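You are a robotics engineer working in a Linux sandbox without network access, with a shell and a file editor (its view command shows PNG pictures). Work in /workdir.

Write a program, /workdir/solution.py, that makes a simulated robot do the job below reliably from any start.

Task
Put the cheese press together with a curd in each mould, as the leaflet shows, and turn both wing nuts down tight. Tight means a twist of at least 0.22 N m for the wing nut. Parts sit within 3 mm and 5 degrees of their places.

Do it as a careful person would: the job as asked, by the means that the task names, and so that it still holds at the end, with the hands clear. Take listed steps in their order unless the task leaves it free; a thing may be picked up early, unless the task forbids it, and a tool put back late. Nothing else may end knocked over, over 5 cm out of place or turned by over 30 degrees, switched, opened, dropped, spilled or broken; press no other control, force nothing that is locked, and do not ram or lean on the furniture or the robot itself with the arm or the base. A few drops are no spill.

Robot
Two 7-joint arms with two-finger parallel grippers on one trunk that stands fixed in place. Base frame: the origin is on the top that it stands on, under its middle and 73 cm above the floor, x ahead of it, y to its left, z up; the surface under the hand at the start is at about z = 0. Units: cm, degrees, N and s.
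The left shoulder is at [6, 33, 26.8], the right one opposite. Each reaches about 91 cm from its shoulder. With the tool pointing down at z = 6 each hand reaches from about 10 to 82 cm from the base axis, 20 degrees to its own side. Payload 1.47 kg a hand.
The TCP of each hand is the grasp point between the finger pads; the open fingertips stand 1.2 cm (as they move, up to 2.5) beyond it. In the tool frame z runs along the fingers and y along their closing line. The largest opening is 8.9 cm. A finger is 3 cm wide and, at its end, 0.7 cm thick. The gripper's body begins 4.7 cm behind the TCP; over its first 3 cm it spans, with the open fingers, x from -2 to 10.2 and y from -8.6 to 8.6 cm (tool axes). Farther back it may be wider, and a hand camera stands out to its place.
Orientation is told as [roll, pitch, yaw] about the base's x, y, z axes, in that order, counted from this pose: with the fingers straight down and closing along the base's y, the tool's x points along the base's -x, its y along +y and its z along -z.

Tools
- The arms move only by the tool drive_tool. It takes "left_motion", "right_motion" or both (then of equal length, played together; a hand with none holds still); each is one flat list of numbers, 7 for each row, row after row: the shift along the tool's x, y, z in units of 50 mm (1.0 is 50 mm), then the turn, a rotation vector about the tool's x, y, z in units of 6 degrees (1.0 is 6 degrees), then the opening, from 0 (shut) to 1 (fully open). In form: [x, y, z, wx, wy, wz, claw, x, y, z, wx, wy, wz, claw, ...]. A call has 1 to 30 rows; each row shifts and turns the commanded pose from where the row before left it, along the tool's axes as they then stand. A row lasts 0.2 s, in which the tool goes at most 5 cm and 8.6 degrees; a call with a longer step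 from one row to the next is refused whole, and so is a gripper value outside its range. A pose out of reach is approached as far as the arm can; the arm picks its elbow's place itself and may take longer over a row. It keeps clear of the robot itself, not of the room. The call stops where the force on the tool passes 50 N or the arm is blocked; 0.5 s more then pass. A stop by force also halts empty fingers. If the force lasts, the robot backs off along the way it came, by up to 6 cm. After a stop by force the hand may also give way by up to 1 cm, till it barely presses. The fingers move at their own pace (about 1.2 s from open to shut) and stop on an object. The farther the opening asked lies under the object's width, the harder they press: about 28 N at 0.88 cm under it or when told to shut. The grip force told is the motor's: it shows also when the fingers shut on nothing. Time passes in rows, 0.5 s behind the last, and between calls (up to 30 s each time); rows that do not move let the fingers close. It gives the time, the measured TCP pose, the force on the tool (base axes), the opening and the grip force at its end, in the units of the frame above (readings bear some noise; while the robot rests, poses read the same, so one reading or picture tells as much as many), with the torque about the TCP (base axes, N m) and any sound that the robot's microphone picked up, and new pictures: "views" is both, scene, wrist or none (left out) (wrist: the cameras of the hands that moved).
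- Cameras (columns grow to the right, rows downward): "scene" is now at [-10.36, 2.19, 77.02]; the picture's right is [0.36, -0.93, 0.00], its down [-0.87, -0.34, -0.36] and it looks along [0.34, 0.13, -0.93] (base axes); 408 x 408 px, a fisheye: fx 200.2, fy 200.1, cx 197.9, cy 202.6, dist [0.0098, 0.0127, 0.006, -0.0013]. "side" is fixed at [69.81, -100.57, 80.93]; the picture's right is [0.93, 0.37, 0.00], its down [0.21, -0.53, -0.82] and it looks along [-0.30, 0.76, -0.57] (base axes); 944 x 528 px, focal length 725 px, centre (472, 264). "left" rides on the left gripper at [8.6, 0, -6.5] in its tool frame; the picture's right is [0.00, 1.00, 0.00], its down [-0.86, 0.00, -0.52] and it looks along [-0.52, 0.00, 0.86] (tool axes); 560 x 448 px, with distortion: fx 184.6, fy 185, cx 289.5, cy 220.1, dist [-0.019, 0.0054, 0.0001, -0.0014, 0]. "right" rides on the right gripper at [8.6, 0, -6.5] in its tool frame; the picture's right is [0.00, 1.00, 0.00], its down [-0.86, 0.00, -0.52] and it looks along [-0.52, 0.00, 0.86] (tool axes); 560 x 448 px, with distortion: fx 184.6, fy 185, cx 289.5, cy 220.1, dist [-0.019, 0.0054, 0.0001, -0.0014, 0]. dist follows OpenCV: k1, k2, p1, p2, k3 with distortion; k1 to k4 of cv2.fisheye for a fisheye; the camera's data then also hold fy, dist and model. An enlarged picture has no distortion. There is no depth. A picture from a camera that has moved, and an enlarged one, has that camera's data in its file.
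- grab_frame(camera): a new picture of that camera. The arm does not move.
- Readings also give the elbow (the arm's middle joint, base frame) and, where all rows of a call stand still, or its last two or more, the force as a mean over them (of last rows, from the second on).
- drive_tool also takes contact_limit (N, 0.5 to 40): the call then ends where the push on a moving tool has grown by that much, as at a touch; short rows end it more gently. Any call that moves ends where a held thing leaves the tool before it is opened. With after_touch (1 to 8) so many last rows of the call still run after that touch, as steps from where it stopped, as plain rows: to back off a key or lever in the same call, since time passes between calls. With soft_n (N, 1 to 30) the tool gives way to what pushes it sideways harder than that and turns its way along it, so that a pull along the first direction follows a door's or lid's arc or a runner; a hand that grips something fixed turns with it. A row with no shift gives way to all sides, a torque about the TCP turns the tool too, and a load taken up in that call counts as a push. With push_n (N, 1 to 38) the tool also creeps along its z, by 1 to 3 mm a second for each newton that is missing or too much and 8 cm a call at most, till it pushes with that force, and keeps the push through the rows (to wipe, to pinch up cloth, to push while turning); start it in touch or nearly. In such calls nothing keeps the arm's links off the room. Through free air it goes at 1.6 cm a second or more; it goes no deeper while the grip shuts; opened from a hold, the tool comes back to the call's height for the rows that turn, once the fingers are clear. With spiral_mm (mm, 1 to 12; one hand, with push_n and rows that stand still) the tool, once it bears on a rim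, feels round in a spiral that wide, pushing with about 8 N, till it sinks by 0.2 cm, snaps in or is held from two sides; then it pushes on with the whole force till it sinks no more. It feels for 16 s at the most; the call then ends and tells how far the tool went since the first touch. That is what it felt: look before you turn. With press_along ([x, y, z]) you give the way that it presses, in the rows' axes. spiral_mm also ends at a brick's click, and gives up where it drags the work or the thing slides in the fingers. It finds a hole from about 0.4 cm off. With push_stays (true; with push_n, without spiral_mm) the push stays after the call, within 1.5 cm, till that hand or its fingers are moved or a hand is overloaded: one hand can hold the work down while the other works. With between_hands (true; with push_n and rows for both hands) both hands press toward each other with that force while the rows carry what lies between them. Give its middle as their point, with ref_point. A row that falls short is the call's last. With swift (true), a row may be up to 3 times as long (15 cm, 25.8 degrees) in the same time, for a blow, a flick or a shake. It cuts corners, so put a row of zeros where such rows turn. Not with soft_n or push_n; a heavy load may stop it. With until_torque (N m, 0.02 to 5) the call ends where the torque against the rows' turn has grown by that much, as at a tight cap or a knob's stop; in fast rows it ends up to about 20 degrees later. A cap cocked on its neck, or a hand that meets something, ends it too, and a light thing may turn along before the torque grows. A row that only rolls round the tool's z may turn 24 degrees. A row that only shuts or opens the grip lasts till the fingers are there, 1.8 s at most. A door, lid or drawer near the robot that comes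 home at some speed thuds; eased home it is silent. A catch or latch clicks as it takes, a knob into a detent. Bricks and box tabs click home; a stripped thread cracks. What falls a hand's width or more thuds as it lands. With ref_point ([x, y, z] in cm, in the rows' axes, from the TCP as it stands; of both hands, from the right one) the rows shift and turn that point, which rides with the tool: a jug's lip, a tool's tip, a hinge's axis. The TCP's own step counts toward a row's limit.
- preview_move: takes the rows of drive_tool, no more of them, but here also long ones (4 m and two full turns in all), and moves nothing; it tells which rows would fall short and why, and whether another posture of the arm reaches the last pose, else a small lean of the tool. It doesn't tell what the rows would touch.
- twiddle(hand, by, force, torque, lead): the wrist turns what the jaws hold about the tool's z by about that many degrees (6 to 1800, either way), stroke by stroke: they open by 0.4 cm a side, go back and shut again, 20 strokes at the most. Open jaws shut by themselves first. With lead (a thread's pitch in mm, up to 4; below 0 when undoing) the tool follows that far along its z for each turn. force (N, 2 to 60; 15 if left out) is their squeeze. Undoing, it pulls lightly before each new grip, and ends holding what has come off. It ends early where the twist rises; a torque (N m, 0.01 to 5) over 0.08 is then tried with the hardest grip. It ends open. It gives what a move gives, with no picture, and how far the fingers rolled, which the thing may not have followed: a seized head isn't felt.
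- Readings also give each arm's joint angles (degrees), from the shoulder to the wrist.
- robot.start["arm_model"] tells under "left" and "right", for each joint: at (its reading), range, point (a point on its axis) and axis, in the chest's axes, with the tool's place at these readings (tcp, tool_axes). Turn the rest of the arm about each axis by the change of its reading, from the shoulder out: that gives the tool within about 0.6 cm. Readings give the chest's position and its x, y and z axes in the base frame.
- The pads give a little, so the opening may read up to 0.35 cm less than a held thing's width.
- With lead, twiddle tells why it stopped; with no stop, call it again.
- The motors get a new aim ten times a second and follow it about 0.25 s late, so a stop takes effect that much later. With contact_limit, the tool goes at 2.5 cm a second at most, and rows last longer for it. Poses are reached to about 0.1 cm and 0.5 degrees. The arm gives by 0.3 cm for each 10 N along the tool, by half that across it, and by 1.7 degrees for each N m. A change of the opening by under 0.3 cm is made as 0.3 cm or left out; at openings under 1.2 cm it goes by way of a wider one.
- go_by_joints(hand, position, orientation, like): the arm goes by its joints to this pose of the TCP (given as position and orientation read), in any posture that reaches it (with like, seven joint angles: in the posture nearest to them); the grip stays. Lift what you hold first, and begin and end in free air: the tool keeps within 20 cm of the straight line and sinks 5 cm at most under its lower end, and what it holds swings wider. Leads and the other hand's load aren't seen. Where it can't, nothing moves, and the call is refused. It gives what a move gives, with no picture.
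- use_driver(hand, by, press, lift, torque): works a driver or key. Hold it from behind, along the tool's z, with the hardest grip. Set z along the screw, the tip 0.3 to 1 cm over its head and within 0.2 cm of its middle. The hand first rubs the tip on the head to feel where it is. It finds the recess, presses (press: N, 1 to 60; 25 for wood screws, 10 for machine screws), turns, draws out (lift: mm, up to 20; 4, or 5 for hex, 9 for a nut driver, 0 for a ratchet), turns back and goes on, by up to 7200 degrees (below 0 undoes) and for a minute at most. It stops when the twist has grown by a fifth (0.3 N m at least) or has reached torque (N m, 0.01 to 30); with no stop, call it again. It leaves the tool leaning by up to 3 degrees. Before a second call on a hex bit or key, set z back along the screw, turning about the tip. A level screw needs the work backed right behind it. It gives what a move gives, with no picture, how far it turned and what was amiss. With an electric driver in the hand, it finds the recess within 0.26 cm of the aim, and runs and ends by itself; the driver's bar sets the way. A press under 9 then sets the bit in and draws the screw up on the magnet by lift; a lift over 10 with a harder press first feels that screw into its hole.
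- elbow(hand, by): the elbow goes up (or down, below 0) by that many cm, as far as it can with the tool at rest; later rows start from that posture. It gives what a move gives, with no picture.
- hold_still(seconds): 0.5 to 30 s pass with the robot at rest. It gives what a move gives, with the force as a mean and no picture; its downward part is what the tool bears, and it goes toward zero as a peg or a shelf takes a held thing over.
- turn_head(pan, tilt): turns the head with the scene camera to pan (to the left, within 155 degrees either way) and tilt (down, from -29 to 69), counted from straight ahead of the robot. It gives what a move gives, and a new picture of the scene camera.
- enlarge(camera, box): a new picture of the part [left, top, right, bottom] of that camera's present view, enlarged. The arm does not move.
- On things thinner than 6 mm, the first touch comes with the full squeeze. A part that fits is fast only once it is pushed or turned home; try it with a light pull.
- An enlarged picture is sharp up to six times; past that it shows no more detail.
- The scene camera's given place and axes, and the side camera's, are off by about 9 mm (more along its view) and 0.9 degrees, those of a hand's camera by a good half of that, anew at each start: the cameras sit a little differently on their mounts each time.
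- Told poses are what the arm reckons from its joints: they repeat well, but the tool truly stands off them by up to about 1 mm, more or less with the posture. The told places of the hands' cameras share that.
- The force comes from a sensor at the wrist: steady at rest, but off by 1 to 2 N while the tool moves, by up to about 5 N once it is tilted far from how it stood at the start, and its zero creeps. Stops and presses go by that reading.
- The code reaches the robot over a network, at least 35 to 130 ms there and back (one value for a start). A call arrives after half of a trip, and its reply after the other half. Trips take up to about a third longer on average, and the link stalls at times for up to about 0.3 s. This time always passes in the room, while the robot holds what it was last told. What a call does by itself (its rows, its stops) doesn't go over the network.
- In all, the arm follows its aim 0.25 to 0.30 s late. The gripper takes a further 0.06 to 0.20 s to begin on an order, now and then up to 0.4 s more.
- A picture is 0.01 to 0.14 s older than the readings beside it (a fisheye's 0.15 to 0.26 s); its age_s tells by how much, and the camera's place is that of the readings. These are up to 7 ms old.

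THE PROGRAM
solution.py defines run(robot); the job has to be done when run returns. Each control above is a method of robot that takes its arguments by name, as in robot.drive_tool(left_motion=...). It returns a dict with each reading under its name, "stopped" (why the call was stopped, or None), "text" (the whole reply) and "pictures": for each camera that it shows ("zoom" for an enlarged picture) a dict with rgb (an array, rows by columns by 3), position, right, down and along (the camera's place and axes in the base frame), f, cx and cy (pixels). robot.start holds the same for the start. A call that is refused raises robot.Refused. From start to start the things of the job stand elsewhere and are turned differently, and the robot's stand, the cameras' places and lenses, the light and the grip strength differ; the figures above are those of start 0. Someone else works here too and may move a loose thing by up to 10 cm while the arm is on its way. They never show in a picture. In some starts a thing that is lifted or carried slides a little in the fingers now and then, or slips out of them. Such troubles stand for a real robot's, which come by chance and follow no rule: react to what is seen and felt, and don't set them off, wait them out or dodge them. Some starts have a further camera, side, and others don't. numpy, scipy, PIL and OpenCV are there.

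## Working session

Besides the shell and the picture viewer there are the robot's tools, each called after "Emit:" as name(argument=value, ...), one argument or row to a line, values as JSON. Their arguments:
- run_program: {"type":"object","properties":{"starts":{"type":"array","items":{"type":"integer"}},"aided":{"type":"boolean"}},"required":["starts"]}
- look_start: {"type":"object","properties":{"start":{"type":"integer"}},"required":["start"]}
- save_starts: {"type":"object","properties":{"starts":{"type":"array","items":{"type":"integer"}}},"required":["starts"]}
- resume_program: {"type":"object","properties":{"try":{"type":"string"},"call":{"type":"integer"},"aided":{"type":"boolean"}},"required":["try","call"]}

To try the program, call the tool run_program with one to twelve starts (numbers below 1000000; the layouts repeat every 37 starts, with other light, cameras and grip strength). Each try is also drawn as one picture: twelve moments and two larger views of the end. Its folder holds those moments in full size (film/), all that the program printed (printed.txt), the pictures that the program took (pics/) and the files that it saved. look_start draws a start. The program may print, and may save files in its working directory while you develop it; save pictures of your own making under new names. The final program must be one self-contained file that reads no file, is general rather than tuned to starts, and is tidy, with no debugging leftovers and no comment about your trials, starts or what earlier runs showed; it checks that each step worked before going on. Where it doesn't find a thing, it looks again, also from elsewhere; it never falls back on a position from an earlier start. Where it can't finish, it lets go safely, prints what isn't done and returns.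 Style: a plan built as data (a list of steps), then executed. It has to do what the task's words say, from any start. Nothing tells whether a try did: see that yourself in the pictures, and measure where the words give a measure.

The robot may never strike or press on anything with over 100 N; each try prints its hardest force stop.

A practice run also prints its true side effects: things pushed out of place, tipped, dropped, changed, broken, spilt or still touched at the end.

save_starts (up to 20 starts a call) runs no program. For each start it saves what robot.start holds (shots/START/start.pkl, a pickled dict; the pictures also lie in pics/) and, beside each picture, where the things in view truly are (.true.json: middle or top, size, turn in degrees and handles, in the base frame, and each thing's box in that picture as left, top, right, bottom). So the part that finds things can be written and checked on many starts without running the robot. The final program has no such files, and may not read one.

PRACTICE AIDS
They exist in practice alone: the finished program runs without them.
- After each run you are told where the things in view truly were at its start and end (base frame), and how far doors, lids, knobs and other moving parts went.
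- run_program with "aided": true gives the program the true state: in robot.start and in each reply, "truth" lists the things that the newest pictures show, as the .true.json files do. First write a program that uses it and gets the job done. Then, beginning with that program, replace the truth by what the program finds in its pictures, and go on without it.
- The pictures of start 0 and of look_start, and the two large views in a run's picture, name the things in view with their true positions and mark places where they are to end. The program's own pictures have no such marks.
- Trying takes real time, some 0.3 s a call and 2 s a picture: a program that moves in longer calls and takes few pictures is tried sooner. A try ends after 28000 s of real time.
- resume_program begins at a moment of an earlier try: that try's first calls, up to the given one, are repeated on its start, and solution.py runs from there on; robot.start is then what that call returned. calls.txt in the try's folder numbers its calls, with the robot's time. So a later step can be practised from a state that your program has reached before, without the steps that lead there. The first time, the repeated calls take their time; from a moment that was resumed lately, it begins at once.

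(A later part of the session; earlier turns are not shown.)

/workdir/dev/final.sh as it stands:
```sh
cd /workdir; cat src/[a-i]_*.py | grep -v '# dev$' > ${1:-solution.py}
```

```bash
cd /workdir; head -n 14 runs/051_start58/out.txt | cut -c1-220; cp -r src src_bak14; bash dev/final.sh; python3 dev/lint.py solution.py; awk 'length>120{print FILENAME": "FNR}' solution.py; grep -n "note(\|SHOW\|DEBUG\|dump(\|open(\|pickle\|traceback\|truth" solution.py; wc -l solution.py; python3 -c "import solution; print(len(solution.PLAN))"; sed -n 1,60p solution.py
```

```text
   0.0 #0 resume 0.02 t907
1143.7 #907 tangled right [  -9.3   61.9  102.   101.8  119.6  -94.9 -175.5]
1161.9 #915 refit wing nut [-0.11 -0.06  0.05  0.   -0.   -0.04] 0.94 0.99 94
1165.7 #918 refit wing nut [0.17 0.21 0.05 0.   0.   0.09] 0.93 0.99 93
1173.0 #922 stroke True 25.45 1.68 [-2.1  1.7  1.2] 0.01
1176.5 #926 refit wing nut [ 0.21 -0.11 -0.04 -0.    0.    0.11] 0.94 0.99 86
1180.1 #929 refit wing nut [-0.18  0.13 -0.02  0.    0.    0.05] 0.93 0.96 87
1186.8 #933 stroke True 90.18 1.68 [-0.7 -0.5  0.7] 0.02
1190.3 #937 refit wing nut [-0.2   0.12 -0.05  0.   -0.   -0.1 ] 0.95 0.99 86
1193.8 #940 refit wing nut [ 0.22 -0.1  -0.05 -0.    0.    0.07] 0.92 0.99 86
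1200.0 #944 stroke True 89.97 1.68 [-1.9 -1.3  1.4] 0.02
1203.3 #948 refit wing nut [ 0.23 -0.11 -0.04 -0.    0.    0.45] 0.93 0.99 86
1206.9 #951 refit wing nut [-0.21  0.15 -0.05 -0.   -0.    0.05] 0.89 0.97 86
1214.0 #955 stroke True 90.34 1.68 [-0.9 -1.2  0.6] 0.01
unused globals {'run'}
stored-only attrs set()
2185 solution.py
23
"""Puts the cheese press together as its leaflet shows and turns both wing nuts down tight.

Units are cm, degrees and N. A pose is a 4 x 4 matrix in the robot's base frame.
"""
import collections
import contextlib
import functools
import heapq
import itertools
from dataclasses import dataclass, replace

import cv2
import numpy as np
from scipy import ndimage
from scipy.optimize import least_squares
from scipy.spatial import ConvexHull
from scipy.spatial.distance import cdist
from scipy.spatial.transform import Rotation

# ---------------------------------------------------------------- geometry

X, Y, Z = np.eye(3)


def turn(vector):
    """Rotation matrix (or matrices) of a rotation vector in degrees."""
    return Rotation.from_rotvec(vector, degrees=True).as_matrix()


def turn_vector(matrix):
    return Rotation.from_matrix(matrix).as_rotvec(degrees=True)


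def pose(place=(0, 0, 0), axes=np.eye(3)):
    result = np.eye(4)
    result[:3, :3], result[:3, 3] = axes, place
    return result


def spin(vector):
    return pose(axes=turn(vector))


def inverse(frame):
    return pose(-frame[:3, :3].T @ frame[:3, 3], frame[:3, :3].T)


def carry(frame, points):
    return np.asarray(points) @ frame[:3, :3].T + frame[:3, 3]


def unit(vectors):
    return vectors / np.maximum(np.linalg.norm(vectors, axis=-1, keepdims=True), 1e-12)


def wrap(angle):
    return (angle + 180) % 360 - 180


def heading(vector):
```

```bash
cd /workdir; grep -n "#" solution.py | grep -v "# ------" | cut -c1-200
```

```text
196:# A part's origin is the middle of its underside; its x runs along its length.
200:PLAIN_TIP = 1.1         # how far a nut slides onto a rod before the thread takes it
201:LEAD = 0.125            # how far it goes down in one turn
202:HUB = 1.72              # the diameter of a nut's hub
203:WING_LAG = 21           # by how much the wings trail the pads that hold the hub
204:ROUND_THE_WINGS = 5.8   # the opening at which the fingers pass round a nut
205:FLOOR = 0.4             # thickness of the pan's and the moulds' floors
275:    depths: tuple                       # how far past the middle the fingertips may go, best first
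276:    pitches: tuple = (0,)               # how far the hand may lean about the closing line
278:    squeeze: float = 1.0                # how far under the width the fingers are told to close
279:    aside: float = 0.95                 # how far off the pads' middle a leaning hand may take it
280:    askew: float = 0.0                  # how far a lying part may be rolled out of line with the fingers
281:    scoops: bool = False                # the fingertips have to close right on the surface
282:    makeshift: bool = False             # only good for shifting the part to where it can be taken better
292:    round: bool = False                 # the same however it is turned about its z
293:    flips: bool = False                 # the same upside down
294:    drop: float = 0.0                   # how far above its seat it may be let go
295:    squeezed: Shape = None              # its shape between the fingers, if it is soft
343:# To keep clear of: the arms' columns, the head's mast, the idle hand, and the leaflet's stand (in the mat's frame).
473:    support: float          # the share of the visible edges that were found
474:    count: int              # the number of visible edge points
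475:    colour: float = 1.0     # the share of the visible surface that has the right colour
567:# Colours as seen beside the mat's green: log red/green, log blue/green and log brightness, with their spreads.
997:        if np.abs(frame - self.aim)[:2].max() < 1e-6:       # straight up from where the hand is
1048:STANDOFF = 9.0          # how far behind a grasp the hand stops to look
1049:HOVER = 3.2             # how far above its place a held part is lined up
1050:RELEASE_SLACK = 0.45    # how far each finger opens to let go
1139:    rise: float = 6.0       # it comes down from this far above
1140:    drop: float = 0.6       # it may be let go this far above
1141:    lean: float = 62.0      # the hand may lean this far
1142:    turns: tuple = ()       # the ways in which it may be turned there, if not just those onto itself
1143:    final: bool = False     # it is the part's place in the press
1164:    hold: np.ndarray        # the part's pose in the tool frame
1166:    taken: np.ndarray       # the turn onto itself by which the part's pose is counted when it is taken...
1167:    put: np.ndarray         # ... and the turn of the goal by which it is put down
1169:    origin: np.ndarray = None   # where the tool took it
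1219:        return ways     # over the mat's edge it would roll away from the fingers
1230:                # Cloths and other clutter lie beside the mat, so the hand keeps to it where it can.
1438:        self.built = {}         # the name of each step that is done, and its part
1440:        self.failed = []        # (arm, tool pose) of the grasps that the hand did not get to
1563:        # Each arm reckons its height a little wrongly. The base, flat on the mat, shows by how much.
1573:        for _ in range(2):      # the parts that are found first no longer confuse the search for the rest
1722:            arm.move(pose(3 * X) @ arm.aim, step=1)     # out from under the mast's head
1872:                    # A bar that is worked about for long gets onto one rod alone, and jams there.
1877:                return      # it is jammed by the way it is held, and should drop in once it is let go
1959:        with contextlib.suppress(Trouble):      # a small part may slide out of the fingers as it lands
2141:TIGHT = 0.75    # N m: well over the 0.22 asked for, as a nut loses some twist while the other is turned
2142:ATTEMPTS = 15   # at each step
2143:SETBACKS = 20   # in all
2144:REPEATS = 6     # of one and the same setback
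```

Emit:
run_program(
  starts=[72,73,74,75,76,77,78,79,80,81,82,83],
)

```text
start 72: the program ran to its end; ended at 2287 s after 1614 calls; force stops 0; side effects: wj plunger2 on the floor; picture: runs/052_start72/film.png
truly, at the start (base frame, cm): blue whey pan middle [26.0, 24.5, 2.0], turned -90.0 degrees; mould holder middle [38.8, 24.5, 2.7], turned -90.0 degrees; cheese mould middle [15.1, -17.1, 3.3], turned -106.0 degrees; curd round middle [33.2, -28.0, 3.1], turned -90.0 degrees; wooden plunger middle [41.5, -28.0, 4.6], turned -90.0 degrees; cheese mould middle [24.5, -36.5, 4.3], turned -90.0 degrees; curd round middle [32.3, -38.3, 3.1], turned 166.0 degrees; wooden plunger middle [41.5, -36.5, 4.6], turned -90.0 degrees; cheese mould middle [29.1, -48.6, 4.3], turned -116.0 degrees; curd round middle [42.4, -43.5, 3.1], turned 26.0 degrees; wooden plunger middle [51.6, -45.8, 4.6], turned 76.0 degrees; pale guide bar middle [13.6, 3.9, 0.7], turned -95.0 degrees; dark press bar middle [47.5, -6.0, 1.9], turned -90.0 degrees; red spacer middle [48.0, 21.0, 5.0], turned -90.0 degrees; thick washer middle [48.0, 33.0, 2.1], turned -90.0 degrees; red spacer middle [48.0, 15.5, 5.0], turned -90.0 degrees
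truly, at the end (base frame, cm): blue whey pan middle [35.6, -5.9, 4.1], turned 90.0 degrees; mould holder middle [35.6, -6.0, 5.2], turned -90.0 degrees; cheese mould middle [35.5, 0.7, 6.8], turned -102.0 degrees; curd round middle [35.7, -6.1, 6.0], turned -90.0 degrees; wooden plunger middle [35.5, -6.0, 11.7], turned -91.0 degrees; cheese mould middle [35.6, -12.5, 6.8], turned -72.0 degrees; curd round middle [35.5, 0.9, 6.0], turned 173.0 degrees; wooden plunger middle [35.6, -12.5, 11.7], turned -86.0 degrees; cheese mould middle [35.6, -6.0, 6.7], turned -106.0 degrees; curd round middle [35.7, -12.5, 6.0], turned 24.0 degrees; wooden plunger middle [47.5, -98.3, -71.3], turned -119.0 degrees; pale guide bar middle [13.6, 3.9, 0.7], turned -95.0 degrees; dark press bar middle [47.5, -6.0, 1.9], turned -90.0 degrees; red spacer middle [48.0, 21.0, 5.0], turned -90.0 degrees; thick washer middle [48.0, 33.0, 2.1], turned -90.0 degrees; red spacer middle [48.0, 15.5, 5.0], turned -90.0 degrees
At plunger 3: the right hand did not get there: stopped in row 6 (right hand): the held thing left the tool; the commanded pose is now the measured one
At plunger 3: no plunger is to be seen
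At plunger 3: no plunger is to be seen
At plunger 3: no plunger is to be seen
At plunger 3: no plunger is to be seen
At plunger 3: no plunger is to be seen
At plunger 3: no plunger is to be seen
Not done: plunger 3, spacer 1, spacer 2, the guide bar, the press bar, washer 1, washer 2, wing nut 1, wing nut 2, running down wing nut 2, running down wing nut 1, tightening the wing nuts.

start 73: the program ran to its end; ended at 1598 s after 1215 calls; force stops 0; side effects: none; picture: runs/052_start73/film.png
truly, at the start (base frame, cm): blue whey pan middle [26.0, 39.5, 2.0], turned -90.0 degrees; mould holder middle [38.8, 39.5, 2.7], turned -90.0 degrees; cheese mould middle [24.5, -13.0, 4.3], turned -90.0 degrees; curd round middle [33.2, -13.0, 3.1], turned -90.0 degrees; wooden plunger middle [41.5, -13.0, 4.6], turned -90.0 degrees; cheese mould middle [13.8, -19.4, 3.3], turned 55.0 degrees; curd round middle [34.0, -19.9, 3.1], turned 121.0 degrees; wooden plunger middle [41.5, -21.5, 4.6], turned -90.0 degrees; cheese mould middle [21.3, -31.5, 4.3], turned -114.0 degrees; curd round middle [51.0, -33.6, 3.1], turned 154.0 degrees; wooden plunger middle [34.1, -28.1, 4.6], turned 77.0 degrees; pale guide bar middle [15.8, 3.1, 0.7], turned 94.0 degrees; dark press bar middle [47.5, 9.0, 1.9], turned -90.0 degrees; red spacer middle [48.0, 36.0, 5.0], turned -90.0 degrees; thick washer middle [48.0, 48.0, 2.1], turned -90.0 degrees; red spacer middle [49.7, 31.4, 5.0], turned -68.0 degrees
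truly, at the end (base frame, cm): blue whey pan middle [35.6, 8.9, 4.1], turned -90.0 degrees; mould holder middle [35.7, 8.9, 5.2], turned -91.0 degrees; cheese mould middle [35.8, 9.0, 6.7], turned -87.0 degrees; curd round middle [35.6, 2.4, 5.9], turned -91.0 degrees; wooden plunger middle [35.7, 2.3, 11.6], turned -86.0 degrees; cheese mould middle [35.7, 15.5, 6.7], turned -63.0 degrees; curd round middle [36.0, 8.9, 5.9], turned 120.0 degrees; wooden plunger middle [35.6, 9.1, 11.6], turned -88.0 degrees; cheese mould middle [35.6, 2.4, 6.7], turned -73.0 degrees; curd round middle [35.7, 15.5, 5.9], turned 151.0 degrees; wooden plunger middle [35.7, 15.6, 11.6], turned 63.0 degrees; pale guide bar middle [35.7, 9.0, 12.3], turned 90.0 degrees; dark press bar middle [35.7, 9.1, 16.1], turned -90.0 degrees; red spacer middle [35.7, 23.2, 7.6], turned -104.0 degrees; thick washer middle [35.6, -5.2, 17.2], turned -82.0 degrees; red spacer middle [35.5, -5.2, 7.6], turned -64.0 degrees
At plunger 2: the plunger is not as it should be between the fingers
At wing nut 2: the fingers missed the wing nut
The wing nuts took 0.75 and 1.35 N m.
The press is put together and both wing nuts are tight.

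start 74: the program ran to its end; ended at 1706 s after 1288 calls; force stops 0; side effects: none; picture: runs/052_start74/film.png
truly, at the start (base frame, cm): blue whey pan middle [26.0, 34.5, 2.0], turned -90.0 degrees; mould holder middle [38.8, 34.5, 2.7], turned -90.0 degrees; cheese mould middle [15.6, -9.0, 3.3], turned 92.0 degrees; curd round middle [31.7, -17.9, 3.1], turned 167.0 degrees; wooden plunger middle [39.7, -20.2, 4.6], turned -93.0 degrees; cheese mould middle [24.3, -23.2, 4.3], turned -91.0 degrees; curd round middle [33.2, -26.5, 3.1], turned -90.0 degrees; wooden plunger middle [41.5, -26.5, 4.6], turned -90.0 degrees; cheese mould middle [20.6, -35.1, 4.3], turned -96.0 degrees; curd round middle [33.2, -35.0, 3.1], turned -90.0 degrees; wooden plunger middle [53.9, -33.9, 4.1], turned 77.0 degrees; pale guide bar middle [23.5, 4.0, 1.7], turned -90.0 degrees; dark press bar middle [48.6, -3.7, 1.9], turned 82.0 degrees; red spacer middle [50.4, 33.4, 5.0], turned -134.0 degrees; thick washer middle [48.0, 43.0, 2.1], turned -90.0 degrees; red spacer middle [48.0, 25.5, 5.0], turned -90.0 degrees
truly, at the end (base frame, cm): blue whey pan middle [35.1, 4.0, 4.1], turned -93.0 degrees; mould holder middle [35.1, 4.1, 5.2], turned -93.0 degrees; cheese mould middle [34.8, -2.6, 6.7], turned 84.0 degrees; curd round middle [35.7, 10.6, 5.9], turned 178.0 degrees; wooden plunger middle [34.9, -2.6, 11.6], turned -103.0 degrees; cheese mould middle [35.2, 3.9, 6.7], turned -98.0 degrees; curd round middle [35.3, 3.7, 5.9], turned -89.0 degrees; wooden plunger middle [35.2, 4.0, 11.6], turned -94.0 degrees; cheese mould middle [35.5, 10.7, 6.7], turned -162.0 degrees; curd round middle [35.0, -2.5, 5.9], turned -98.0 degrees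; wooden plunger middle [35.5, 10.8, 11.6], turned 72.0 degrees; pale guide bar middle [35.1, 4.0, 12.3], turned -93.0 degrees; dark press bar middle [35.1, 4.2, 16.1], turned 87.0 degrees; red spacer middle [34.3, -10.1, 7.6], turned -139.0 degrees; thick washer middle [34.4, -10.1, 17.2], turned -85.0 degrees; red spacer middle [35.6, 18.3, 7.6], turned -83.0 degrees
At mould 1: the fingers met something beside the mould
At tightening the wing nuts: a wing nut is not to be seen on its rod
The wing nuts took 1.37 and 1.34 N m.
The press is put together and both wing nuts are tight.

start 75: the program ran to its end; ended at 1621 s after 1279 calls; force stops 0; side effects: none; picture: runs/052_start75/film.png
truly, at the start (base frame, cm): blue whey pan middle [26.0, 34.5, 2.0], turned -90.0 degrees; mould holder middle [38.8, 34.5, 2.7], turned -90.0 degrees; cheese mould middle [24.5, -18.0, 4.3], turned -90.0 degrees; curd round middle [33.2, -18.0, 3.1], turned -90.0 degrees; wooden plunger middle [41.5, -18.0, 4.6], turned -90.0 degrees; cheese mould middle [15.3, -24.3, 3.3], turned -44.0 degrees; curd round middle [31.8, -26.4, 3.1], turned -157.0 degrees; wooden plunger middle [42.0, -24.8, 4.6], turned -87.0 degrees; cheese mould middle [20.0, -40.5, 3.9], turned -22.0 degrees; curd round middle [31.7, -37.0, 3.1], turned -86.0 degrees; wooden plunger middle [39.9, -40.9, 4.1], turned -61.0 degrees; pale guide bar middle [23.5, 4.0, 1.7], turned -90.0 degrees; dark press bar middle [47.5, 4.0, 1.9], turned -90.0 degrees; red spacer middle [49.9, 31.6, 5.0], turned 58.0 degrees; thick washer middle [48.0, 43.0, 2.1], turned -90.0 degrees; red spacer middle [50.3, 25.5, 5.0], turned -54.0 degrees
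truly, at the end (base frame, cm): blue whey pan middle [35.7, 3.9, 4.1], turned -90.0 degrees; mould holder middle [35.6, 4.1, 5.2], turned -90.0 degrees; cheese mould middle [35.6, 4.0, 6.7], turned -84.0 degrees; curd round middle [35.5, -2.3, 5.9], turned -97.0 degrees; wooden plunger middle [35.6, -2.5, 11.6], turned -94.0 degrees; cheese mould middle [35.8, 10.7, 6.7], turned -151.0 degrees; curd round middle [35.7, 4.1, 5.9], turned -157.0 degrees; wooden plunger middle [35.7, 4.1, 11.6], turned -95.0 degrees; cheese mould middle [35.6, -2.5, 6.7], turned -43.0 degrees; curd round middle [35.9, 10.5, 5.9], turned -91.0 degrees; wooden plunger middle [35.7, 10.7, 11.6], turned -63.0 degrees; pale guide bar middle [35.7, 4.1, 12.3], turned -90.0 degrees; dark press bar middle [35.7, 4.1, 16.1], turned -90.0 degrees; red spacer middle [35.7, 18.3, 7.6], turned 54.0 degrees; thick washer middle [35.6, -10.2, 17.2], turned -84.0 degrees; red spacer middle [35.6, -10.1, 7.6], turned -56.0 degrees
At plunger 2: the fingers missed the plunger
At wing nut 1: the right hand did not get there: stopped in row 16 (right hand): the held thing left the tool; the commanded pose is now the measured one
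The wing nuts took 0.75 and 1.26 N m.
The press is put together and both wing nuts are tight.

start 76: the program ran to its end; ended at 1865 s after 1382 calls; force stops 0; side effects: none; picture: runs/052_start76/film.png
truly, at the start (base frame, cm): blue whey pan middle [26.0, 34.5, 2.0], turned -90.0 degrees; mould holder middle [38.8, 34.5, 2.7], turned -90.0 degrees; cheese mould middle [21.4, -17.9, 4.3], turned -46.0 degrees; curd round middle [31.3, -17.9, 3.1], turned 8.0 degrees; wooden plunger middle [42.8, -25.3, 4.6], turned -5.0 degrees; cheese mould middle [24.5, -26.5, 4.3], turned -90.0 degrees; curd round middle [33.5, -24.6, 3.1], turned -102.0 degrees; wooden plunger middle [49.8, -25.4, 4.6], turned -164.0 degrees; cheese mould middle [24.5, -35.0, 4.3], turned -90.0 degrees; curd round middle [33.2, -35.0, 3.1], turned -90.0 degrees; wooden plunger middle [41.5, -35.0, 4.6], turned -90.0 degrees; pale guide bar middle [17.3, 5.0, 0.7], turned -92.0 degrees; dark press bar middle [47.5, 4.0, 1.9], turned -90.0 degrees; red spacer middle [48.0, 31.0, 5.0], turned -90.0 degrees; thick washer middle [48.0, 43.0, 2.1], turned -90.0 degrees; red spacer middle [48.0, 25.5, 5.0], turned -90.0 degrees
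truly, at the end (base frame, cm): blue whey pan middle [35.6, 4.0, 4.1], turned -90.0 degrees; mould holder middle [35.5, 4.0, 5.2], turned -91.0 degrees; cheese mould middle [35.6, 3.9, 6.7], turned -45.0 degrees; curd round middle [35.2, -2.7, 5.9], turned 23.0 degrees; wooden plunger middle [35.6, 4.0, 11.6], turned -14.0 degrees; cheese mould middle [35.4, -2.7, 6.7], turned -93.0 degrees; curd round middle [35.7, 10.8, 6.0], turned -110.0 degrees; wooden plunger middle [35.6, 10.7, 11.6], turned -161.0 degrees; cheese mould middle [35.6, 10.7, 6.7], turned -86.0 degrees; curd round middle [35.7, 4.0, 5.9], turned -87.0 degrees; wooden plunger middle [35.4, -2.7, 11.6], turned -85.0 degrees; pale guide bar middle [35.6, 4.0, 12.3], turned -90.0 degrees; dark press bar middle [35.6, 4.0, 16.1], turned -90.0 degrees; red spacer middle [35.4, -10.2, 7.6], turned -97.0 degrees; thick washer middle [35.5, 18.3, 17.3], turned -92.0 degrees; red spacer middle [35.5, 18.1, 7.6], turned -87.0 degrees
At the pan: the left hand did not get there: stopped in row 5 (left hand): the held thing left the tool; the commanded pose is now the measured one
At plunger 1: the right hand did not get there: stopped in row 6 (right hand): the held thing left the tool; the commanded pose is now the measured one
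At plunger 2: the right hand did not get there: stopped in row 3 (right hand): the held thing left the tool; the commanded pose is now the measured one
At wing nut 1: the left hand has no free way
At wing nut 1: the left hand has no free way
At wing nut 1: the left hand did not get there: stopped in row 3 (left hand): the held thing left the tool; the commanded pose is now the measured one
The wing nuts took 0.76 and 1.28 N m.
The press is put together and both wing nuts are tight.

start 77: the program ran to its end; ended at 1708 s after 1230 calls; force stops 0; side effects: none; picture: runs/052_start77/film.png
truly, at the start (base frame, cm): blue whey pan middle [24.5, 37.9, 2.0], turned -81.0 degrees; mould holder middle [38.8, 34.5, 2.7], turned -90.0 degrees; cheese mould middle [17.1, -17.0, 3.3], turned -101.0 degrees; curd round middle [33.2, -18.0, 3.1], turned -90.0 degrees; wooden plunger middle [41.5, -18.0, 4.6], turned -90.0 degrees; cheese mould middle [17.0, -26.5, 3.7], turned 30.0 degrees; curd round middle [32.5, -28.4, 3.1], turned -68.0 degrees; wooden plunger middle [41.5, -26.5, 4.6], turned -90.0 degrees; cheese mould middle [29.7, -38.9, 4.3], turned -156.0 degrees; curd round middle [49.6, -38.2, 3.1], turned 108.0 degrees; wooden plunger middle [41.5, -35.0, 4.6], turned -90.0 degrees; pale guide bar middle [20.3, 6.9, 1.7], turned 71.0 degrees; dark press bar middle [47.5, 4.0, 1.9], turned -90.0 degrees; red spacer middle [48.0, 31.0, 5.0], turned -90.0 degrees; thick washer middle [48.0, 43.0, 2.1], turned -90.0 degrees; red spacer middle [48.0, 25.5, 5.0], turned -90.0 degrees
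truly, at the end (base frame, cm): blue whey pan middle [35.5, 4.0, 4.1], turned 90.0 degrees; mould holder middle [35.4, 4.0, 5.2], turned -90.0 degrees; cheese mould middle [35.5, -2.8, 6.7], turned -119.0 degrees; curd round middle [35.6, 3.9, 5.9], turned -90.0 degrees; wooden plunger middle [35.6, -2.7, 11.6], turned -91.0 degrees; cheese mould middle [35.4, 10.7, 6.7], turned -43.0 degrees; curd round middle [35.6, -3.0, 5.9], turned -64.0 degrees; wooden plunger middle [35.5, 10.8, 11.6], turned -97.0 degrees; cheese mould middle [35.5, 4.0, 6.7], turned -153.0 degrees; curd round middle [35.3, 10.9, 5.9], turned 103.0 degrees; wooden plunger middle [35.5, 4.0, 11.6], turned -89.0 degrees; pale guide bar middle [35.5, 4.0, 12.3], turned 90.0 degrees; dark press bar middle [35.5, 4.0, 16.1], turned -90.0 degrees; red spacer middle [35.4, 18.2, 7.6], turned -86.0 degrees; thick washer middle [35.5, -10.2, 17.2], turned -98.0 degrees; red spacer middle [35.5, -10.1, 7.6], turned -102.0 degrees
At mould 2: the left hand has no free way
At mould 2: the left hand has no free way
At the guide bar: the left hand did not get there: stopped in row 4 (left hand): the held thing left the tool; the commanded pose is now the measured one
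The wing nuts took 1.01 and 1.29 N m.
The press is put together and both wing nuts are tight.

start 78: the program ran to its end; ended at 1582 s after 1262 calls; force stops 0; side effects: none; picture: runs/052_start78/film.png
truly, at the start (base frame, cm): blue whey pan middle [26.0, 39.5, 2.0], turned -90.0 degrees; mould holder middle [38.8, 39.5, 2.7], turned -90.0 degrees; cheese mould middle [24.5, -13.0, 4.3], turned -90.0 degrees; curd round middle [40.2, -12.4, 3.1], turned -6.0 degrees; wooden plunger middle [50.0, -14.1, 4.6], turned 11.0 degrees; cheese mould middle [14.4, -21.2, 3.3], turned 72.0 degrees; curd round middle [29.7, -22.2, 3.1], turned 62.0 degrees; wooden plunger middle [41.5, -21.5, 4.6], turned -90.0 degrees; cheese mould middle [24.5, -35.7, 3.9], turned 32.0 degrees; curd round middle [37.6, -28.9, 3.1], turned 158.0 degrees; wooden plunger middle [53.4, -35.3, 4.1], turned 124.0 degrees; pale guide bar middle [23.5, 9.0, 1.7], turned -90.0 degrees; dark press bar middle [47.5, 9.0, 1.9], turned -90.0 degrees; red spacer middle [48.0, 36.0, 5.0], turned -90.0 degrees; thick washer middle [48.0, 48.0, 2.1], turned -90.0 degrees; red spacer middle [47.0, 28.3, 5.0], turned -123.0 degrees
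truly, at the end (base frame, cm): blue whey pan middle [35.5, 9.0, 4.1], turned -90.0 degrees; mould holder middle [35.5, 9.0, 5.2], turned -90.0 degrees; cheese mould middle [35.5, 9.1, 6.7], turned -85.0 degrees; curd round middle [35.4, 9.2, 5.9], turned -9.0 degrees; wooden plunger middle [35.5, 2.3, 11.6], turned 12.0 degrees; cheese mould middle [35.7, 15.6, 6.7], turned -34.0 degrees; curd round middle [35.9, 15.5, 6.0], turned 57.0 degrees; wooden plunger middle [35.5, 9.0, 11.6], turned -96.0 degrees; cheese mould middle [35.5, 2.3, 6.7], turned 3.0 degrees; curd round middle [35.7, 2.2, 5.9], turned 152.0 degrees; wooden plunger middle [35.7, 15.6, 11.6], turned 135.0 degrees; pale guide bar middle [35.6, 9.1, 12.3], turned -90.0 degrees; dark press bar middle [35.6, 9.1, 16.1], turned -90.0 degrees; red spacer middle [35.5, 23.2, 7.6], turned -81.0 degrees; thick washer middle [35.6, 23.2, 17.3], turned -87.0 degrees; red spacer middle [35.5, -5.1, 7.6], turned -99.0 degrees
The wing nuts took 1.09 and 1.06 N m.
The press is put together and both wing nuts are tight.

start 79: the program ran to its end; ended at 1646 s after 1265 calls; force stops 0; side effects: none; picture: runs/052_start79/film.png
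truly, at the start (base frame, cm): blue whey pan middle [25.7, 36.8, 2.0], turned 87.0 degrees; mould holder middle [38.8, 34.5, 2.7], turned -90.0 degrees; cheese mould middle [16.5, -9.2, 3.3], turned -69.0 degrees; curd round middle [33.2, -18.0, 3.1], turned -90.0 degrees; wooden plunger middle [50.6, -20.8, 4.6], turned 131.0 degrees; cheese mould middle [15.7, -25.0, 3.3], turned 53.0 degrees; curd round middle [33.2, -26.5, 3.1], turned -90.0 degrees; wooden plunger middle [39.7, -18.3, 4.6], turned -91.0 degrees; cheese mould middle [20.0, -40.3, 4.0], turned 29.0 degrees; curd round middle [33.2, -35.0, 3.1], turned -90.0 degrees; wooden plunger middle [41.5, -35.0, 4.6], turned -90.0 degrees; pale guide bar middle [23.5, 4.0, 1.7], turned -90.0 degrees; dark press bar middle [47.5, 4.0, 1.9], turned -90.0 degrees; red spacer middle [48.0, 31.0, 5.0], turned -90.0 degrees; thick washer middle [48.0, 43.0, 2.1], turned -90.0 degrees; red spacer middle [48.0, 25.5, 5.0], turned -90.0 degrees
truly, at the end (base frame, cm): blue whey pan middle [35.6, 4.0, 4.1], turned -90.0 degrees; mould holder middle [35.6, 4.0, 5.2], turned -91.0 degrees; cheese mould middle [35.6, 4.1, 6.7], turned -64.0 degrees; curd round middle [35.8, -2.8, 5.9], turned -96.0 degrees; wooden plunger middle [35.6, 10.8, 11.6], turned 137.0 degrees; cheese mould middle [35.7, 10.8, 6.7], turned -41.0 degrees; curd round middle [35.8, 4.0, 5.9], turned -88.0 degrees; wooden plunger middle [35.6, -2.7, 11.6], turned -86.0 degrees; cheese mould middle [35.7, -2.6, 6.7], turned 15.0 degrees; curd round middle [35.9, 10.7, 5.9], turned -91.0 degrees; wooden plunger middle [35.6, 4.0, 11.6], turned -85.0 degrees; pale guide bar middle [35.6, 4.1, 12.3], turned -90.0 degrees; dark press bar middle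 [35.6, 4.1, 16.1], turned -90.0 degrees; red spacer middle [35.5, 18.2, 7.6], turned -86.0 degrees; thick washer middle [35.6, -10.2, 17.2], turned -83.0 degrees; red spacer middle [35.4, -10.2, 7.6], turned -96.0 degrees
At wing nut 1: the right hand did not get there: stopped in row 9 (right hand): the held thing left the tool; the commanded pose is now the measured one
The wing nuts took 0.75 and 1.25 N m.
The press is put together and both wing nuts are tight.

start 80: the program ran to its end; ended at 757 s after 569 calls; force stops 0; side effects: none; picture: runs/052_start80/film.png
truly, at the start (base frame, cm): blue whey pan middle [26.0, 34.5, 2.0], turned -90.0 degrees; mould holder middle [38.8, 34.5, 2.7], turned -90.0 degrees; cheese mould middle [15.7, -19.3, 3.3], turned 53.0 degrees; curd round middle [33.2, -18.0, 3.1], turned -90.0 degrees; wooden plunger middle [41.5, -18.0, 4.6], turned -90.0 degrees; cheese mould middle [26.1, -23.5, 4.3], turned 97.0 degrees; curd round middle [33.2, -26.5, 3.1], turned -90.0 degrees; wooden plunger middle [41.5, -26.5, 4.6], turned -90.0 degrees; cheese mould middle [22.1, -35.1, 4.3], turned 103.0 degrees; curd round middle [31.7, -33.2, 3.1], turned 80.0 degrees; wooden plunger middle [39.9, -33.2, 4.6], turned -1.0 degrees; pale guide bar middle [19.5, 2.8, 1.5], turned -90.0 degrees; dark press bar middle [47.4, 6.7, 1.9], turned -88.0 degrees; red spacer middle [50.4, 30.2, 5.0], turned 139.0 degrees; thick washer middle [48.0, 43.0, 2.1], turned -90.0 degrees; red spacer middle [48.0, 25.5, 5.0], turned -90.0 degrees
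truly, at the end (base frame, cm): blue whey pan middle [35.6, 4.0, 4.1], turned -90.0 degrees; mould holder middle [35.5, 4.0, 5.2], turned -90.0 degrees; cheese mould middle [35.5, -2.6, 6.8], turned 45.0 degrees; curd round middle [33.2, -18.0, 3.1], turned -90.0 degrees; wooden plunger middle [41.5, -18.0, 4.6], turned -90.0 degrees; cheese mould middle [25.4, -22.3, 3.9], turned -16.0 degrees; curd round middle [33.2, -26.5, 3.1], turned -90.0 degrees; wooden plunger middle [41.5, -26.5, 4.6], turned -90.0 degrees; cheese mould middle [35.5, 3.9, 6.8], turned 105.0 degrees; curd round middle [31.7, -33.2, 3.1], turned 80.0 degrees; wooden plunger middle [39.9, -33.2, 4.6], turned -1.0 degrees; pale guide bar middle [19.5, 2.8, 1.5], turned -90.0 degrees; dark press bar middle [47.4, 6.7, 1.9], turned -88.0 degrees; red spacer middle [50.4, 30.2, 5.0], turned 139.0 degrees; thick washer middle [48.0, 43.0, 2.1], turned -90.0 degrees; red spacer middle [48.0, 25.5, 5.0], turned -90.0 degrees
At mould 2: the right hand did not get there: stopped in row 4 (right hand): the held thing left the tool; the commanded pose is now the measured one
At mould 2: the fingers missed the mould
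At mould 3: the right hand did not get there: stopped in row 30 (right hand): the arm was blocked (arm near the robot's body); the commanded pose is now the measured one
Not done: mould 3, curd 1, curd 2, curd 3, plunger 1, plunger 2, plunger 3, spacer 1, spacer 2, the guide bar, the press bar, washer 1, washer 2, wing nut 1, wing nut 2, running down wing nut 2, running down wing nut 1, tightening the wing nuts.

start 81: the program ran to its end; ended at 1685 s after 1231 calls; force stops 0; side effects: none; picture: runs/052_start81/film.png
truly, at the start (base frame, cm): blue whey pan middle [26.0, 14.5, 2.0], turned -90.0 degrees; mould holder middle [38.8, 14.5, 2.7], turned -90.0 degrees; cheese mould middle [22.1, -37.5, 4.3], turned 163.0 degrees; curd round middle [38.1, -37.9, 3.1], turned -164.0 degrees; wooden plunger middle [41.3, -46.7, 4.6], turned -24.0 degrees; cheese mould middle [15.2, -46.6, 3.3], turned -54.0 degrees; curd round middle [33.2, -46.5, 3.1], turned -90.0 degrees; wooden plunger middle [49.9, -48.3, 4.6], turned -42.0 degrees; cheese mould middle [20.8, -57.8, 4.3], turned -88.0 degrees; curd round middle [33.4, -58.9, 3.1], turned 127.0 degrees; wooden plunger middle [41.5, -55.0, 4.6], turned -90.0 degrees; pale guide bar middle [23.5, -16.0, 1.7], turned -90.0 degrees; dark press bar middle [47.5, -16.0, 1.9], turned -90.0 degrees; red spacer middle [47.0, 9.3, 5.0], turned 34.0 degrees; thick washer middle [48.0, 23.0, 2.1], turned -90.0 degrees; red spacer middle [46.0, 5.1, 5.0], turned -153.0 degrees
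truly, at the end (base frame, cm): blue whey pan middle [35.7, -15.9, 4.1], turned -90.0 degrees; mould holder middle [35.7, -16.1, 5.2], turned -90.0 degrees; cheese mould middle [35.7, -22.7, 6.7], turned -111.0 degrees; curd round middle [35.8, -22.7, 5.9], turned -152.0 degrees; wooden plunger middle [35.5, -16.1, 11.6], turned -30.0 degrees; cheese mould middle [35.7, -9.5, 6.7], turned -77.0 degrees; curd round middle [35.8, -9.6, 6.0], turned -87.0 degrees; wooden plunger middle [35.6, -9.3, 11.7], turned -48.0 degrees; cheese mould middle [35.7, -16.1, 6.7], turned -94.0 degrees; curd round middle [35.7, -16.3, 6.0], turned 133.0 degrees; wooden plunger middle [35.6, -22.6, 11.6], turned -88.0 degrees; pale guide bar middle [35.6, -16.1, 12.3], turned -90.0 degrees; dark press bar middle [35.7, -16.1, 16.1], turned -90.0 degrees; red spacer middle [35.6, -1.9, 7.6], turned 28.0 degrees; thick washer middle [35.6, -1.8, 17.3], turned -97.0 degrees; red spacer middle [35.5, -30.2, 7.6], turned -141.0 degrees
At mould 1: the right hand did not get there: stopped in row 8 (right hand): the held thing left the tool; the commanded pose is now the measured one
The wing nuts took 1.06 and 1.23 N m.
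The press is put together and both wing nuts are tight.

start 82: the program ran to its end; ended at 1767 s after 1311 calls; force stops 0; side effects: none; picture: runs/052_start82/film.png
truly, at the start (base frame, cm): blue whey pan middle [26.0, 34.5, 2.0], turned -90.0 degrees; mould holder middle [38.8, 34.5, 2.7], turned -90.0 degrees; cheese mould middle [15.7, -6.6, 3.3], turned 76.0 degrees; curd round middle [33.2, -18.0, 3.1], turned -90.0 degrees; wooden plunger middle [41.5, -18.0, 4.6], turned -90.0 degrees; cheese mould middle [20.8, -27.1, 4.3], turned -98.0 degrees; curd round middle [32.7, -25.1, 3.1], turned -135.0 degrees; wooden plunger middle [41.5, -26.5, 4.6], turned -90.0 degrees; cheese mould middle [18.1, -35.0, 3.9], turned -88.0 degrees; curd round middle [27.9, -36.5, 3.1], turned 113.0 degrees; wooden plunger middle [44.6, -40.6, 4.2], turned -10.0 degrees; pale guide bar middle [23.5, 4.0, 1.7], turned -90.0 degrees; dark press bar middle [47.5, 4.0, 1.9], turned -90.0 degrees; red spacer middle [47.7, 51.8, 0.9], turned 14.0 degrees; thick washer middle [48.0, 43.0, 2.1], turned -90.0 degrees; red spacer middle [48.0, 25.5, 5.0], turned -90.0 degrees
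truly, at the end (base frame, cm): blue whey pan middle [35.6, 4.0, 4.1], turned -90.0 degrees; mould holder middle [35.4, 3.9, 5.2], turned -90.0 degrees; cheese mould middle [35.5, 3.8, 6.7], turned 81.0 degrees; curd round middle [35.4, -2.9, 5.9], turned -96.0 degrees; wooden plunger middle [35.5, 4.0, 11.6], turned -92.0 degrees; cheese mould middle [35.5, -2.7, 6.7], turned -54.0 degrees; curd round middle [35.5, 3.8, 5.9], turned -131.0 degrees; wooden plunger middle [35.5, -2.6, 11.6], turned -93.0 degrees; cheese mould middle [35.3, 10.7, 6.7], turned -133.0 degrees; curd round middle [35.2, 10.8, 5.9], turned 108.0 degrees; wooden plunger middle [35.4, 10.8, 11.6], turned -13.0 degrees; pale guide bar middle [35.4, 3.9, 12.3], turned -90.0 degrees; dark press bar middle [35.6, 4.0, 16.1], turned -90.0 degrees; red spacer middle [35.4, -10.2, 7.6], turned -128.0 degrees; thick washer middle [35.5, 18.3, 17.2], turned -98.0 degrees; red spacer middle [35.5, 18.2, 7.6], turned -76.0 degrees
At mould 1: the fingers missed the mould
At mould 2: the mould is not as it should be between the fingers
At spacer 2: the spacer has shifted
At wing nut 2: the right hand has no free way
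The wing nuts took 1.18 and 1.12 N m.
The press is put together and both wing nuts are tight.

start 83: the program ran to its end; ended at 1717 s after 1316 calls; force stops 0; side effects: none; picture: runs/052_start83/film.png
truly, at the start (base frame, cm): blue whey pan middle [26.0, 34.5, 2.0], turned -90.0 degrees; mould holder middle [38.8, 34.5, 2.7], turned -90.0 degrees; cheese mould middle [15.2, -13.5, 3.3], turned 177.0 degrees; curd round middle [33.2, -18.0, 3.1], turned -90.0 degrees; wooden plunger middle [41.5, -18.0, 4.6], turned -90.0 degrees; cheese mould middle [16.7, -25.3, 3.7], turned -123.0 degrees; curd round middle [35.4, -27.1, 3.1], turned -32.0 degrees; wooden plunger middle [43.3, -29.5, 4.6], turned 138.0 degrees; cheese mould middle [18.3, -37.0, 3.9], turned -177.0 degrees; curd round middle [33.2, -35.0, 3.1], turned -90.0 degrees; wooden plunger middle [43.5, -41.0, 4.1], turned 15.0 degrees; pale guide bar middle [23.5, 4.0, 1.7], turned -90.0 degrees; dark press bar middle [47.5, 4.0, 1.9], turned -90.0 degrees; red spacer middle [45.9, 30.3, 5.0], turned -34.0 degrees; thick washer middle [48.0, 43.0, 2.1], turned -90.0 degrees; red spacer middle [48.0, 25.5, 5.0], turned -90.0 degrees
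truly, at the end (base frame, cm): blue whey pan middle [35.6, 4.1, 4.1], turned -90.0 degrees; mould holder middle [35.6, 4.0, 5.2], turned -90.0 degrees; cheese mould middle [35.5, 4.0, 6.7], turned 177.0 degrees; curd round middle [35.5, -2.4, 5.9], turned -92.0 degrees; wooden plunger middle [35.6, -2.6, 11.6], turned -83.0 degrees; cheese mould middle [35.6, -2.6, 6.7], turned -73.0 degrees; curd round middle [35.7, 10.5, 5.9], turned 104.0 degrees; wooden plunger middle [35.6, 4.1, 11.6], turned 139.0 degrees; cheese mould middle [35.6, 10.6, 6.7], turned 137.0 degrees; curd round middle [35.5, 4.0, 5.9], turned -91.0 degrees; wooden plunger middle [35.6, 10.7, 11.6], turned 15.0 degrees; pale guide bar middle [35.6, 4.1, 12.3], turned -90.0 degrees; dark press bar middle [35.6, 4.1, 16.1], turned -90.0 degrees; red spacer middle [35.6, 18.3, 7.6], turned -51.0 degrees; thick washer middle [35.5, -10.2, 17.2], turned -87.0 degrees; red spacer middle [35.5, -10.1, 7.6], turned -100.0 degrees
At the pan: the left hand did not get there: stopped in row 3 (left hand): the held thing left the tool; the commanded pose is now the measured one
At curd 3: the right hand did not get there: stopped in row 7 (right hand): the held thing left the tool; the commanded pose is now the measured one
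At curd 3: the curd has shifted
At curd 3: the right hand has no free way
At wing nut 2: the right hand did not get there: stopped in row 11 (right hand): the held thing left the tool; the commanded pose is now the measured one
The wing nuts took 0.76 and 1.03 N m.
The press is put together and both wing nuts are tight.
```

```bash
cd /workdir; ls runs/052_start80 runs/052_start80/pics | head -20; ls runs/052_start80/pics | wc -l; ls runs/052_start80/pics | tail -n 70 | tr '\n' ' '; echo; awk '{print $1,$2,$4}' runs/052_start80/calls.txt | sed -n 150,570p | awk '{k=$3; if(k!=p){if(p)printf "%s x%d (#%s %ss); ",p,n,a,t; p=k;n=0;a=$1;t=$2} n++} END{print p,n}' | fold -w 220
```

```text
runs/052_start80:
calls.txt
film
film.png
pics
printed.txt
solution.py

runs/052_start80/pics:
000_left.json
000_left.png
000_right.json
000_right.png
000_scene.json
000_scene.png
000_side.json
000_side.png
003_zoom.json
003_zoom.png
008_zoom.json
198
365_zoom.json 365_zoom.png 369_zoom.json 369_zoom.png 379_zoom.json 379_zoom.png 387_zoom.json 387_zoom.png 391_zoom.json 391_zoom.png 401_zoom.json 401_zoom.png 409_zoom.json 409_zoom.png 413_zoom.json 413_zoom.png 423_zoom.json 423_zoom.png 431_zoom.json 431_zoom.png 435_zoom.json 435_zoom.png 445_zoom.json 445_zoom.png 452_zoom.json 452_zoom.png 456_zoom.json 456_zoom.png 467_zoom.json 467_zoom.png 474_zoom.json 474_zoom.png 478_zoom.json 478_zoom.png 489_zoom.json 489_zoom.png 496_zoom.json 496_zoom.png 500_zoom.json 500_zoom.png 510_zoom.json 510_zoom.png 518_zoom.json 518_zoom.png 522_zoom.json 522_zoom.png 532_zoom.json 532_zoom.png 539_zoom.json 539_zoom.png 543_zoom.json 543_zoom.png 554_zoom.json 554_zoom.png 561_zoom.json 561_zoom.png 565_zoom.json 565_zoom.png 575_zoom.json 575_zoom.png 583_zoom.json 583_zoom.png 587_zoom.json 587_zoom.png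 597_zoom.json 597_zoom.png 604_zoom.json 604_zoom.png 608_zoom.json 608_zoom.png 
drive_tool x1 (#150 231.8s); preview_move x2 (#151 231.8s); drive_tool x1 (#153 237.9s); hold_still x1 (#154 238.9s); enlarge x1 (#155 239.0s); drive_tool x5 (#156 240.9s); hold_still x1 (#161 249.6s); enlarge x1 (#162 2
49.6s); preview_move x1 (#163 249.8s); drive_tool x1 (#164 255.0s); hold_still x1 (#165 256.1s); enlarge x1 (#166 256.2s); drive_tool x1 (#167 257.1s); hold_still x1 (#168 258.1s); enlarge x1 (#169 258.2s); drive_tool x2
 (#170 259.4s); hold_still x1 (#172 263.5s); enlarge x1 (#173 263.5s); drive_tool x4 (#174 265.2s); hold_still x1 (#178 269.9s); enlarge x1 (#179 269.9s); preview_move x2 (#180 270.6s); drive_tool x1 (#182 273.2s); hold_
still x1 (#183 274.3s); enlarge x1 (#184 274.4s); drive_tool x5 (#185 276.2s); hold_still x1 (#190 284.8s); enlarge x1 (#191 284.9s); preview_move x1 (#192 285.0s); drive_tool x1 (#193 286.4s); hold_still x1 (#194 288.0s
); drive_tool x1 (#195 289.4s); preview_move x1 (#196 289.4s); drive_tool x1 (#197 292.6s); hold_still x1 (#198 293.7s); enlarge x1 (#199 293.7s); preview_move x1 (#200 293.8s); drive_tool x1 (#201 296.8s); hold_still x1
 (#202 297.8s); enlarge x1 (#203 297.9s); preview_move x1 (#204 297.9s); drive_tool x1 (#205 300.9s); hold_still x1 (#206 302.0s); enlarge x1 (#207 302.0s); preview_move x1 (#208 302.1s); drive_tool x1 (#209 305.1s); hol
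d_still x1 (#210 306.1s); enlarge x1 (#211 306.2s); preview_move x2 (#212 312.1s); drive_tool x1 (#214 317.5s); hold_still x1 (#215 318.6s); enlarge x1 (#216 318.6s); drive_tool x5 (#217 320.5s); hold_still x1 (#222 329.
6s); preview_move x1 (#223 329.7s); drive_tool x1 (#224 331.8s); hold_still x1 (#225 332.9s); enlarge x1 (#226 332.9s); preview_move x1 (#227 333.0s); drive_tool x1 (#228 336.0s); hold_still x1 (#229 337.0s); enlarge x1 
(#230 337.1s); preview_move x1 (#231 337.1s); drive_tool x1 (#232 340.1s); hold_still x1 (#233 341.2s); enlarge x1 (#234 341.2s); preview_move x1 (#235 341.3s); drive_tool x1 (#236 344.3s); hold_still x1 (#237 345.3s); e
nlarge x1 (#238 345.4s); preview_move x1 (#239 349.4s); drive_tool x1 (#240 352.0s); go_by_joints x1 (#241 354.2s); preview_move x5 (#242 354.2s); drive_tool x1 (#247 359.1s); hold_still x1 (#248 360.1s); enlarge x1 (#24
9 360.2s); drive_tool x5 (#250 362.9s); hold_still x1 (#255 373.1s); enlarge x1 (#256 373.2s); preview_move x1 (#257 373.4s); drive_tool x1 (#258 376.4s); hold_still x1 (#259 377.7s); enlarge x1 (#260 377.7s); drive_tool
 x2 (#261 379.0s); hold_still x1 (#263 383.3s); enlarge x1 (#264 383.3s); drive_tool x3 (#265 384.6s); hold_still x1 (#268 388.2s); enlarge x1 (#269 388.3s); preview_move x2 (#270 389.1s); drive_tool x1 (#272 395.0s); ho
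ld_still x1 (#273 396.1s); enlarge x1 (#274 396.1s); drive_tool x5 (#275 398.0s); hold_still x1 (#280 406.1s); enlarge x1 (#281 406.2s); preview_move x1 (#282 406.4s); drive_tool x1 (#283 410.7s); hold_still x1 (#284 411
.8s); enlarge x1 (#285 411.8s); drive_tool x5 (#286 412.7s); preview_move x2 (#291 419.7s); drive_tool x1 (#293 426.4s); hold_still x1 (#294 427.9s); preview_move x2 (#295 429.6s); drive_tool x1 (#297 434.8s); hold_still
 x1 (#298 435.8s); enlarge x1 (#299 435.9s); drive_tool x5 (#300 437.8s); hold_still x1 (#305 446.3s); enlarge x1 (#306 446.4s); preview_move x1 (#307 446.6s); drive_tool x1 (#308 447.4s); hold_still x1 (#309 448.5s); en
large x1 (#310 448.5s); drive_tool x5 (#311 449.7s); preview_move x2 (#316 457.9s); drive_tool x1 (#318 459.3s); hold_still x1 (#319 460.3s); enlarge x1 (#320 460.4s); drive_tool x5 (#321 462.3s); hold_still x1 (#326 471
.2s); enlarge x1 (#327 471.3s); preview_move x1 (#328 471.5s); drive_tool x1 (#329 472.3s); hold_still x1 (#330 473.4s); enlarge x1 (#331 473.4s); drive_tool x5 (#332 474.4s); preview_move x2 (#337 483.0s); drive_tool x1
 (#339 484.4s); hold_still x1 (#340 485.4s); enlarge x1 (#341 485.4s); drive_tool x5 (#342 487.3s); hold_still x1 (#347 495.9s); enlarge x1 (#348 495.9s); preview_move x1 (#349 496.1s); drive_tool x1 (#350 496.9s); hold_
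still x1 (#351 498.0s); enlarge x1 (#352 498.0s); drive_tool x5 (#353 499.2s); preview_move x2 (#358 507.5s); drive_tool x1 (#360 508.9s); hold_still x1 (#361 509.9s); enlarge x1 (#362 510.0s); drive_tool x5 (#363 511.8s
); hold_still x1 (#368 520.4s); enlarge x1 (#369 520.5s); preview_move x1 (#370 520.7s); drive_tool x1 (#371 521.5s); hold_still x1 (#372 522.5s); enlarge x1 (#373 522.6s); drive_tool x5 (#374 523.8s); preview_move x2 (#
379 532.1s); drive_tool x1 (#381 533.7s); hold_still x1 (#382 534.8s); enlarge x1 (#383 534.8s); drive_tool x5 (#384 536.7s); hold_still x1 (#389 545.3s); enlarge x1 (#390 545.3s); preview_move x1 (#391 545.6s); drive_to
ol x1 (#392 546.4s); hold_still x1 (#393 547.4s); enlarge x1 (#394 547.5s); drive_tool x5 (#395 548.6s); preview_move x2 (#400 556.9s); drive_tool x1 (#402 558.2s); hold_still x1 (#403 559.3s); enlarge x1 (#404 559.3s); 
drive_tool x5 (#405 561.2s); hold_still x1 (#410 570.0s); enlarge x1 (#411 570.0s); preview_move x1 (#412 570.3s); drive_tool x1 (#413 571.1s); hold_still x1 (#414 572.1s); enlarge x1 (#415 572.2s); drive_tool x5 (#416 5
73.4s); preview_move x2 (#421 581.4s); drive_tool x1 (#423 582.8s); hold_still x1 (#424 583.9s); enlarge x1 (#425 583.9s); drive_tool x5 (#426 585.8s); hold_still x1 (#431 594.4s); enlarge x1 (#432 594.4s); preview_move 
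x1 (#433 594.7s); drive_tool x1 (#434 595.5s); hold_still x1 (#435 596.5s); enlarge x1 (#436 596.6s); drive_tool x5 (#437 597.7s); preview_move x2 (#442 606.2s); drive_tool x1 (#444 607.6s); hold_still x1 (#445 608.6s); 
enlarge x1 (#446 608.7s); drive_tool x5 (#447 610.6s); hold_still x1 (#452 619.4s); enlarge x1 (#453 619.4s); preview_move x1 (#454 619.6s); drive_tool x1 (#455 620.4s); hold_still x1 (#456 621.5s); enlarge x1 (#457 621.
5s); drive_tool x5 (#458 622.7s); preview_move x2 (#463 631.1s); drive_tool x1 (#465 631.9s); hold_still x1 (#466 633.0s); enlarge x1 (#467 633.0s); drive_tool x5 (#468 634.9s); hold_still x1 (#473 643.5s); enlarge x1 (#
474 643.5s); preview_move x1 (#475 643.8s); drive_tool x1 (#476 644.6s); hold_still x1 (#477 645.6s); enlarge x1 (#478 645.7s); drive_tool x5 (#479 646.7s); preview_move x2 (#484 655.5s); drive_tool x1 (#486 656.9s); hol
d_still x1 (#487 657.9s); enlarge x1 (#488 658.0s); drive_tool x5 (#489 659.9s); hold_still x1 (#494 668.4s); enlarge x1 (#495 668.5s); preview_move x1 (#496 668.7s); drive_tool x1 (#497 669.5s); hold_still x1 (#498 670.
6s); enlarge x1 (#499 670.6s); drive_tool x5 (#500 671.6s); preview_move x2 (#505 680.0s); drive_tool x1 (#507 681.5s); hold_still x1 (#508 682.5s); enlarge x1 (#509 682.5s); drive_tool x5 (#510 684.4s); hold_still x1 (#
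515 693.0s); enlarge x1 (#516 693.1s); preview_move x1 (#517 693.3s); drive_tool x1 (#518 694.1s); hold_still x1 (#519 695.2s); enlarge x1 (#520 695.2s); drive_tool x5 (#521 696.4s); preview_move x2 (#526 704.8s); drive_
tool x1 (#528 706.2s); hold_still x1 (#529 707.3s); enlarge x1 (#530 707.3s); drive_tool x5 (#531 709.2s); hold_still x1 (#536 718.2s); enlarge x1 (#537 718.2s); preview_move x1 (#538 718.5s); drive_tool x1 (#539 719.5s)
; hold_still x1 (#540 720.5s); enlarge x1 (#541 720.5s); drive_tool x5 (#542 721.8s); preview_move x2 (#547 730.2s); drive_tool x1 (#549 731.6s); hold_still x1 (#550 732.6s); enlarge x1 (#551 732.7s); drive_tool x5 (#552
 734.6s); hold_still x1 (#557 743.2s); enlarge x1 (#558 743.2s); preview_move x1 (#559 743.5s); drive_tool x1 (#560 744.3s); hold_still x1 (#561 745.3s); enlarge x1 (#562 745.4s); drive_tool x5 (#563 746.4s); preview_mov
e x1 (#568 753.4s); drive_tool 1
```

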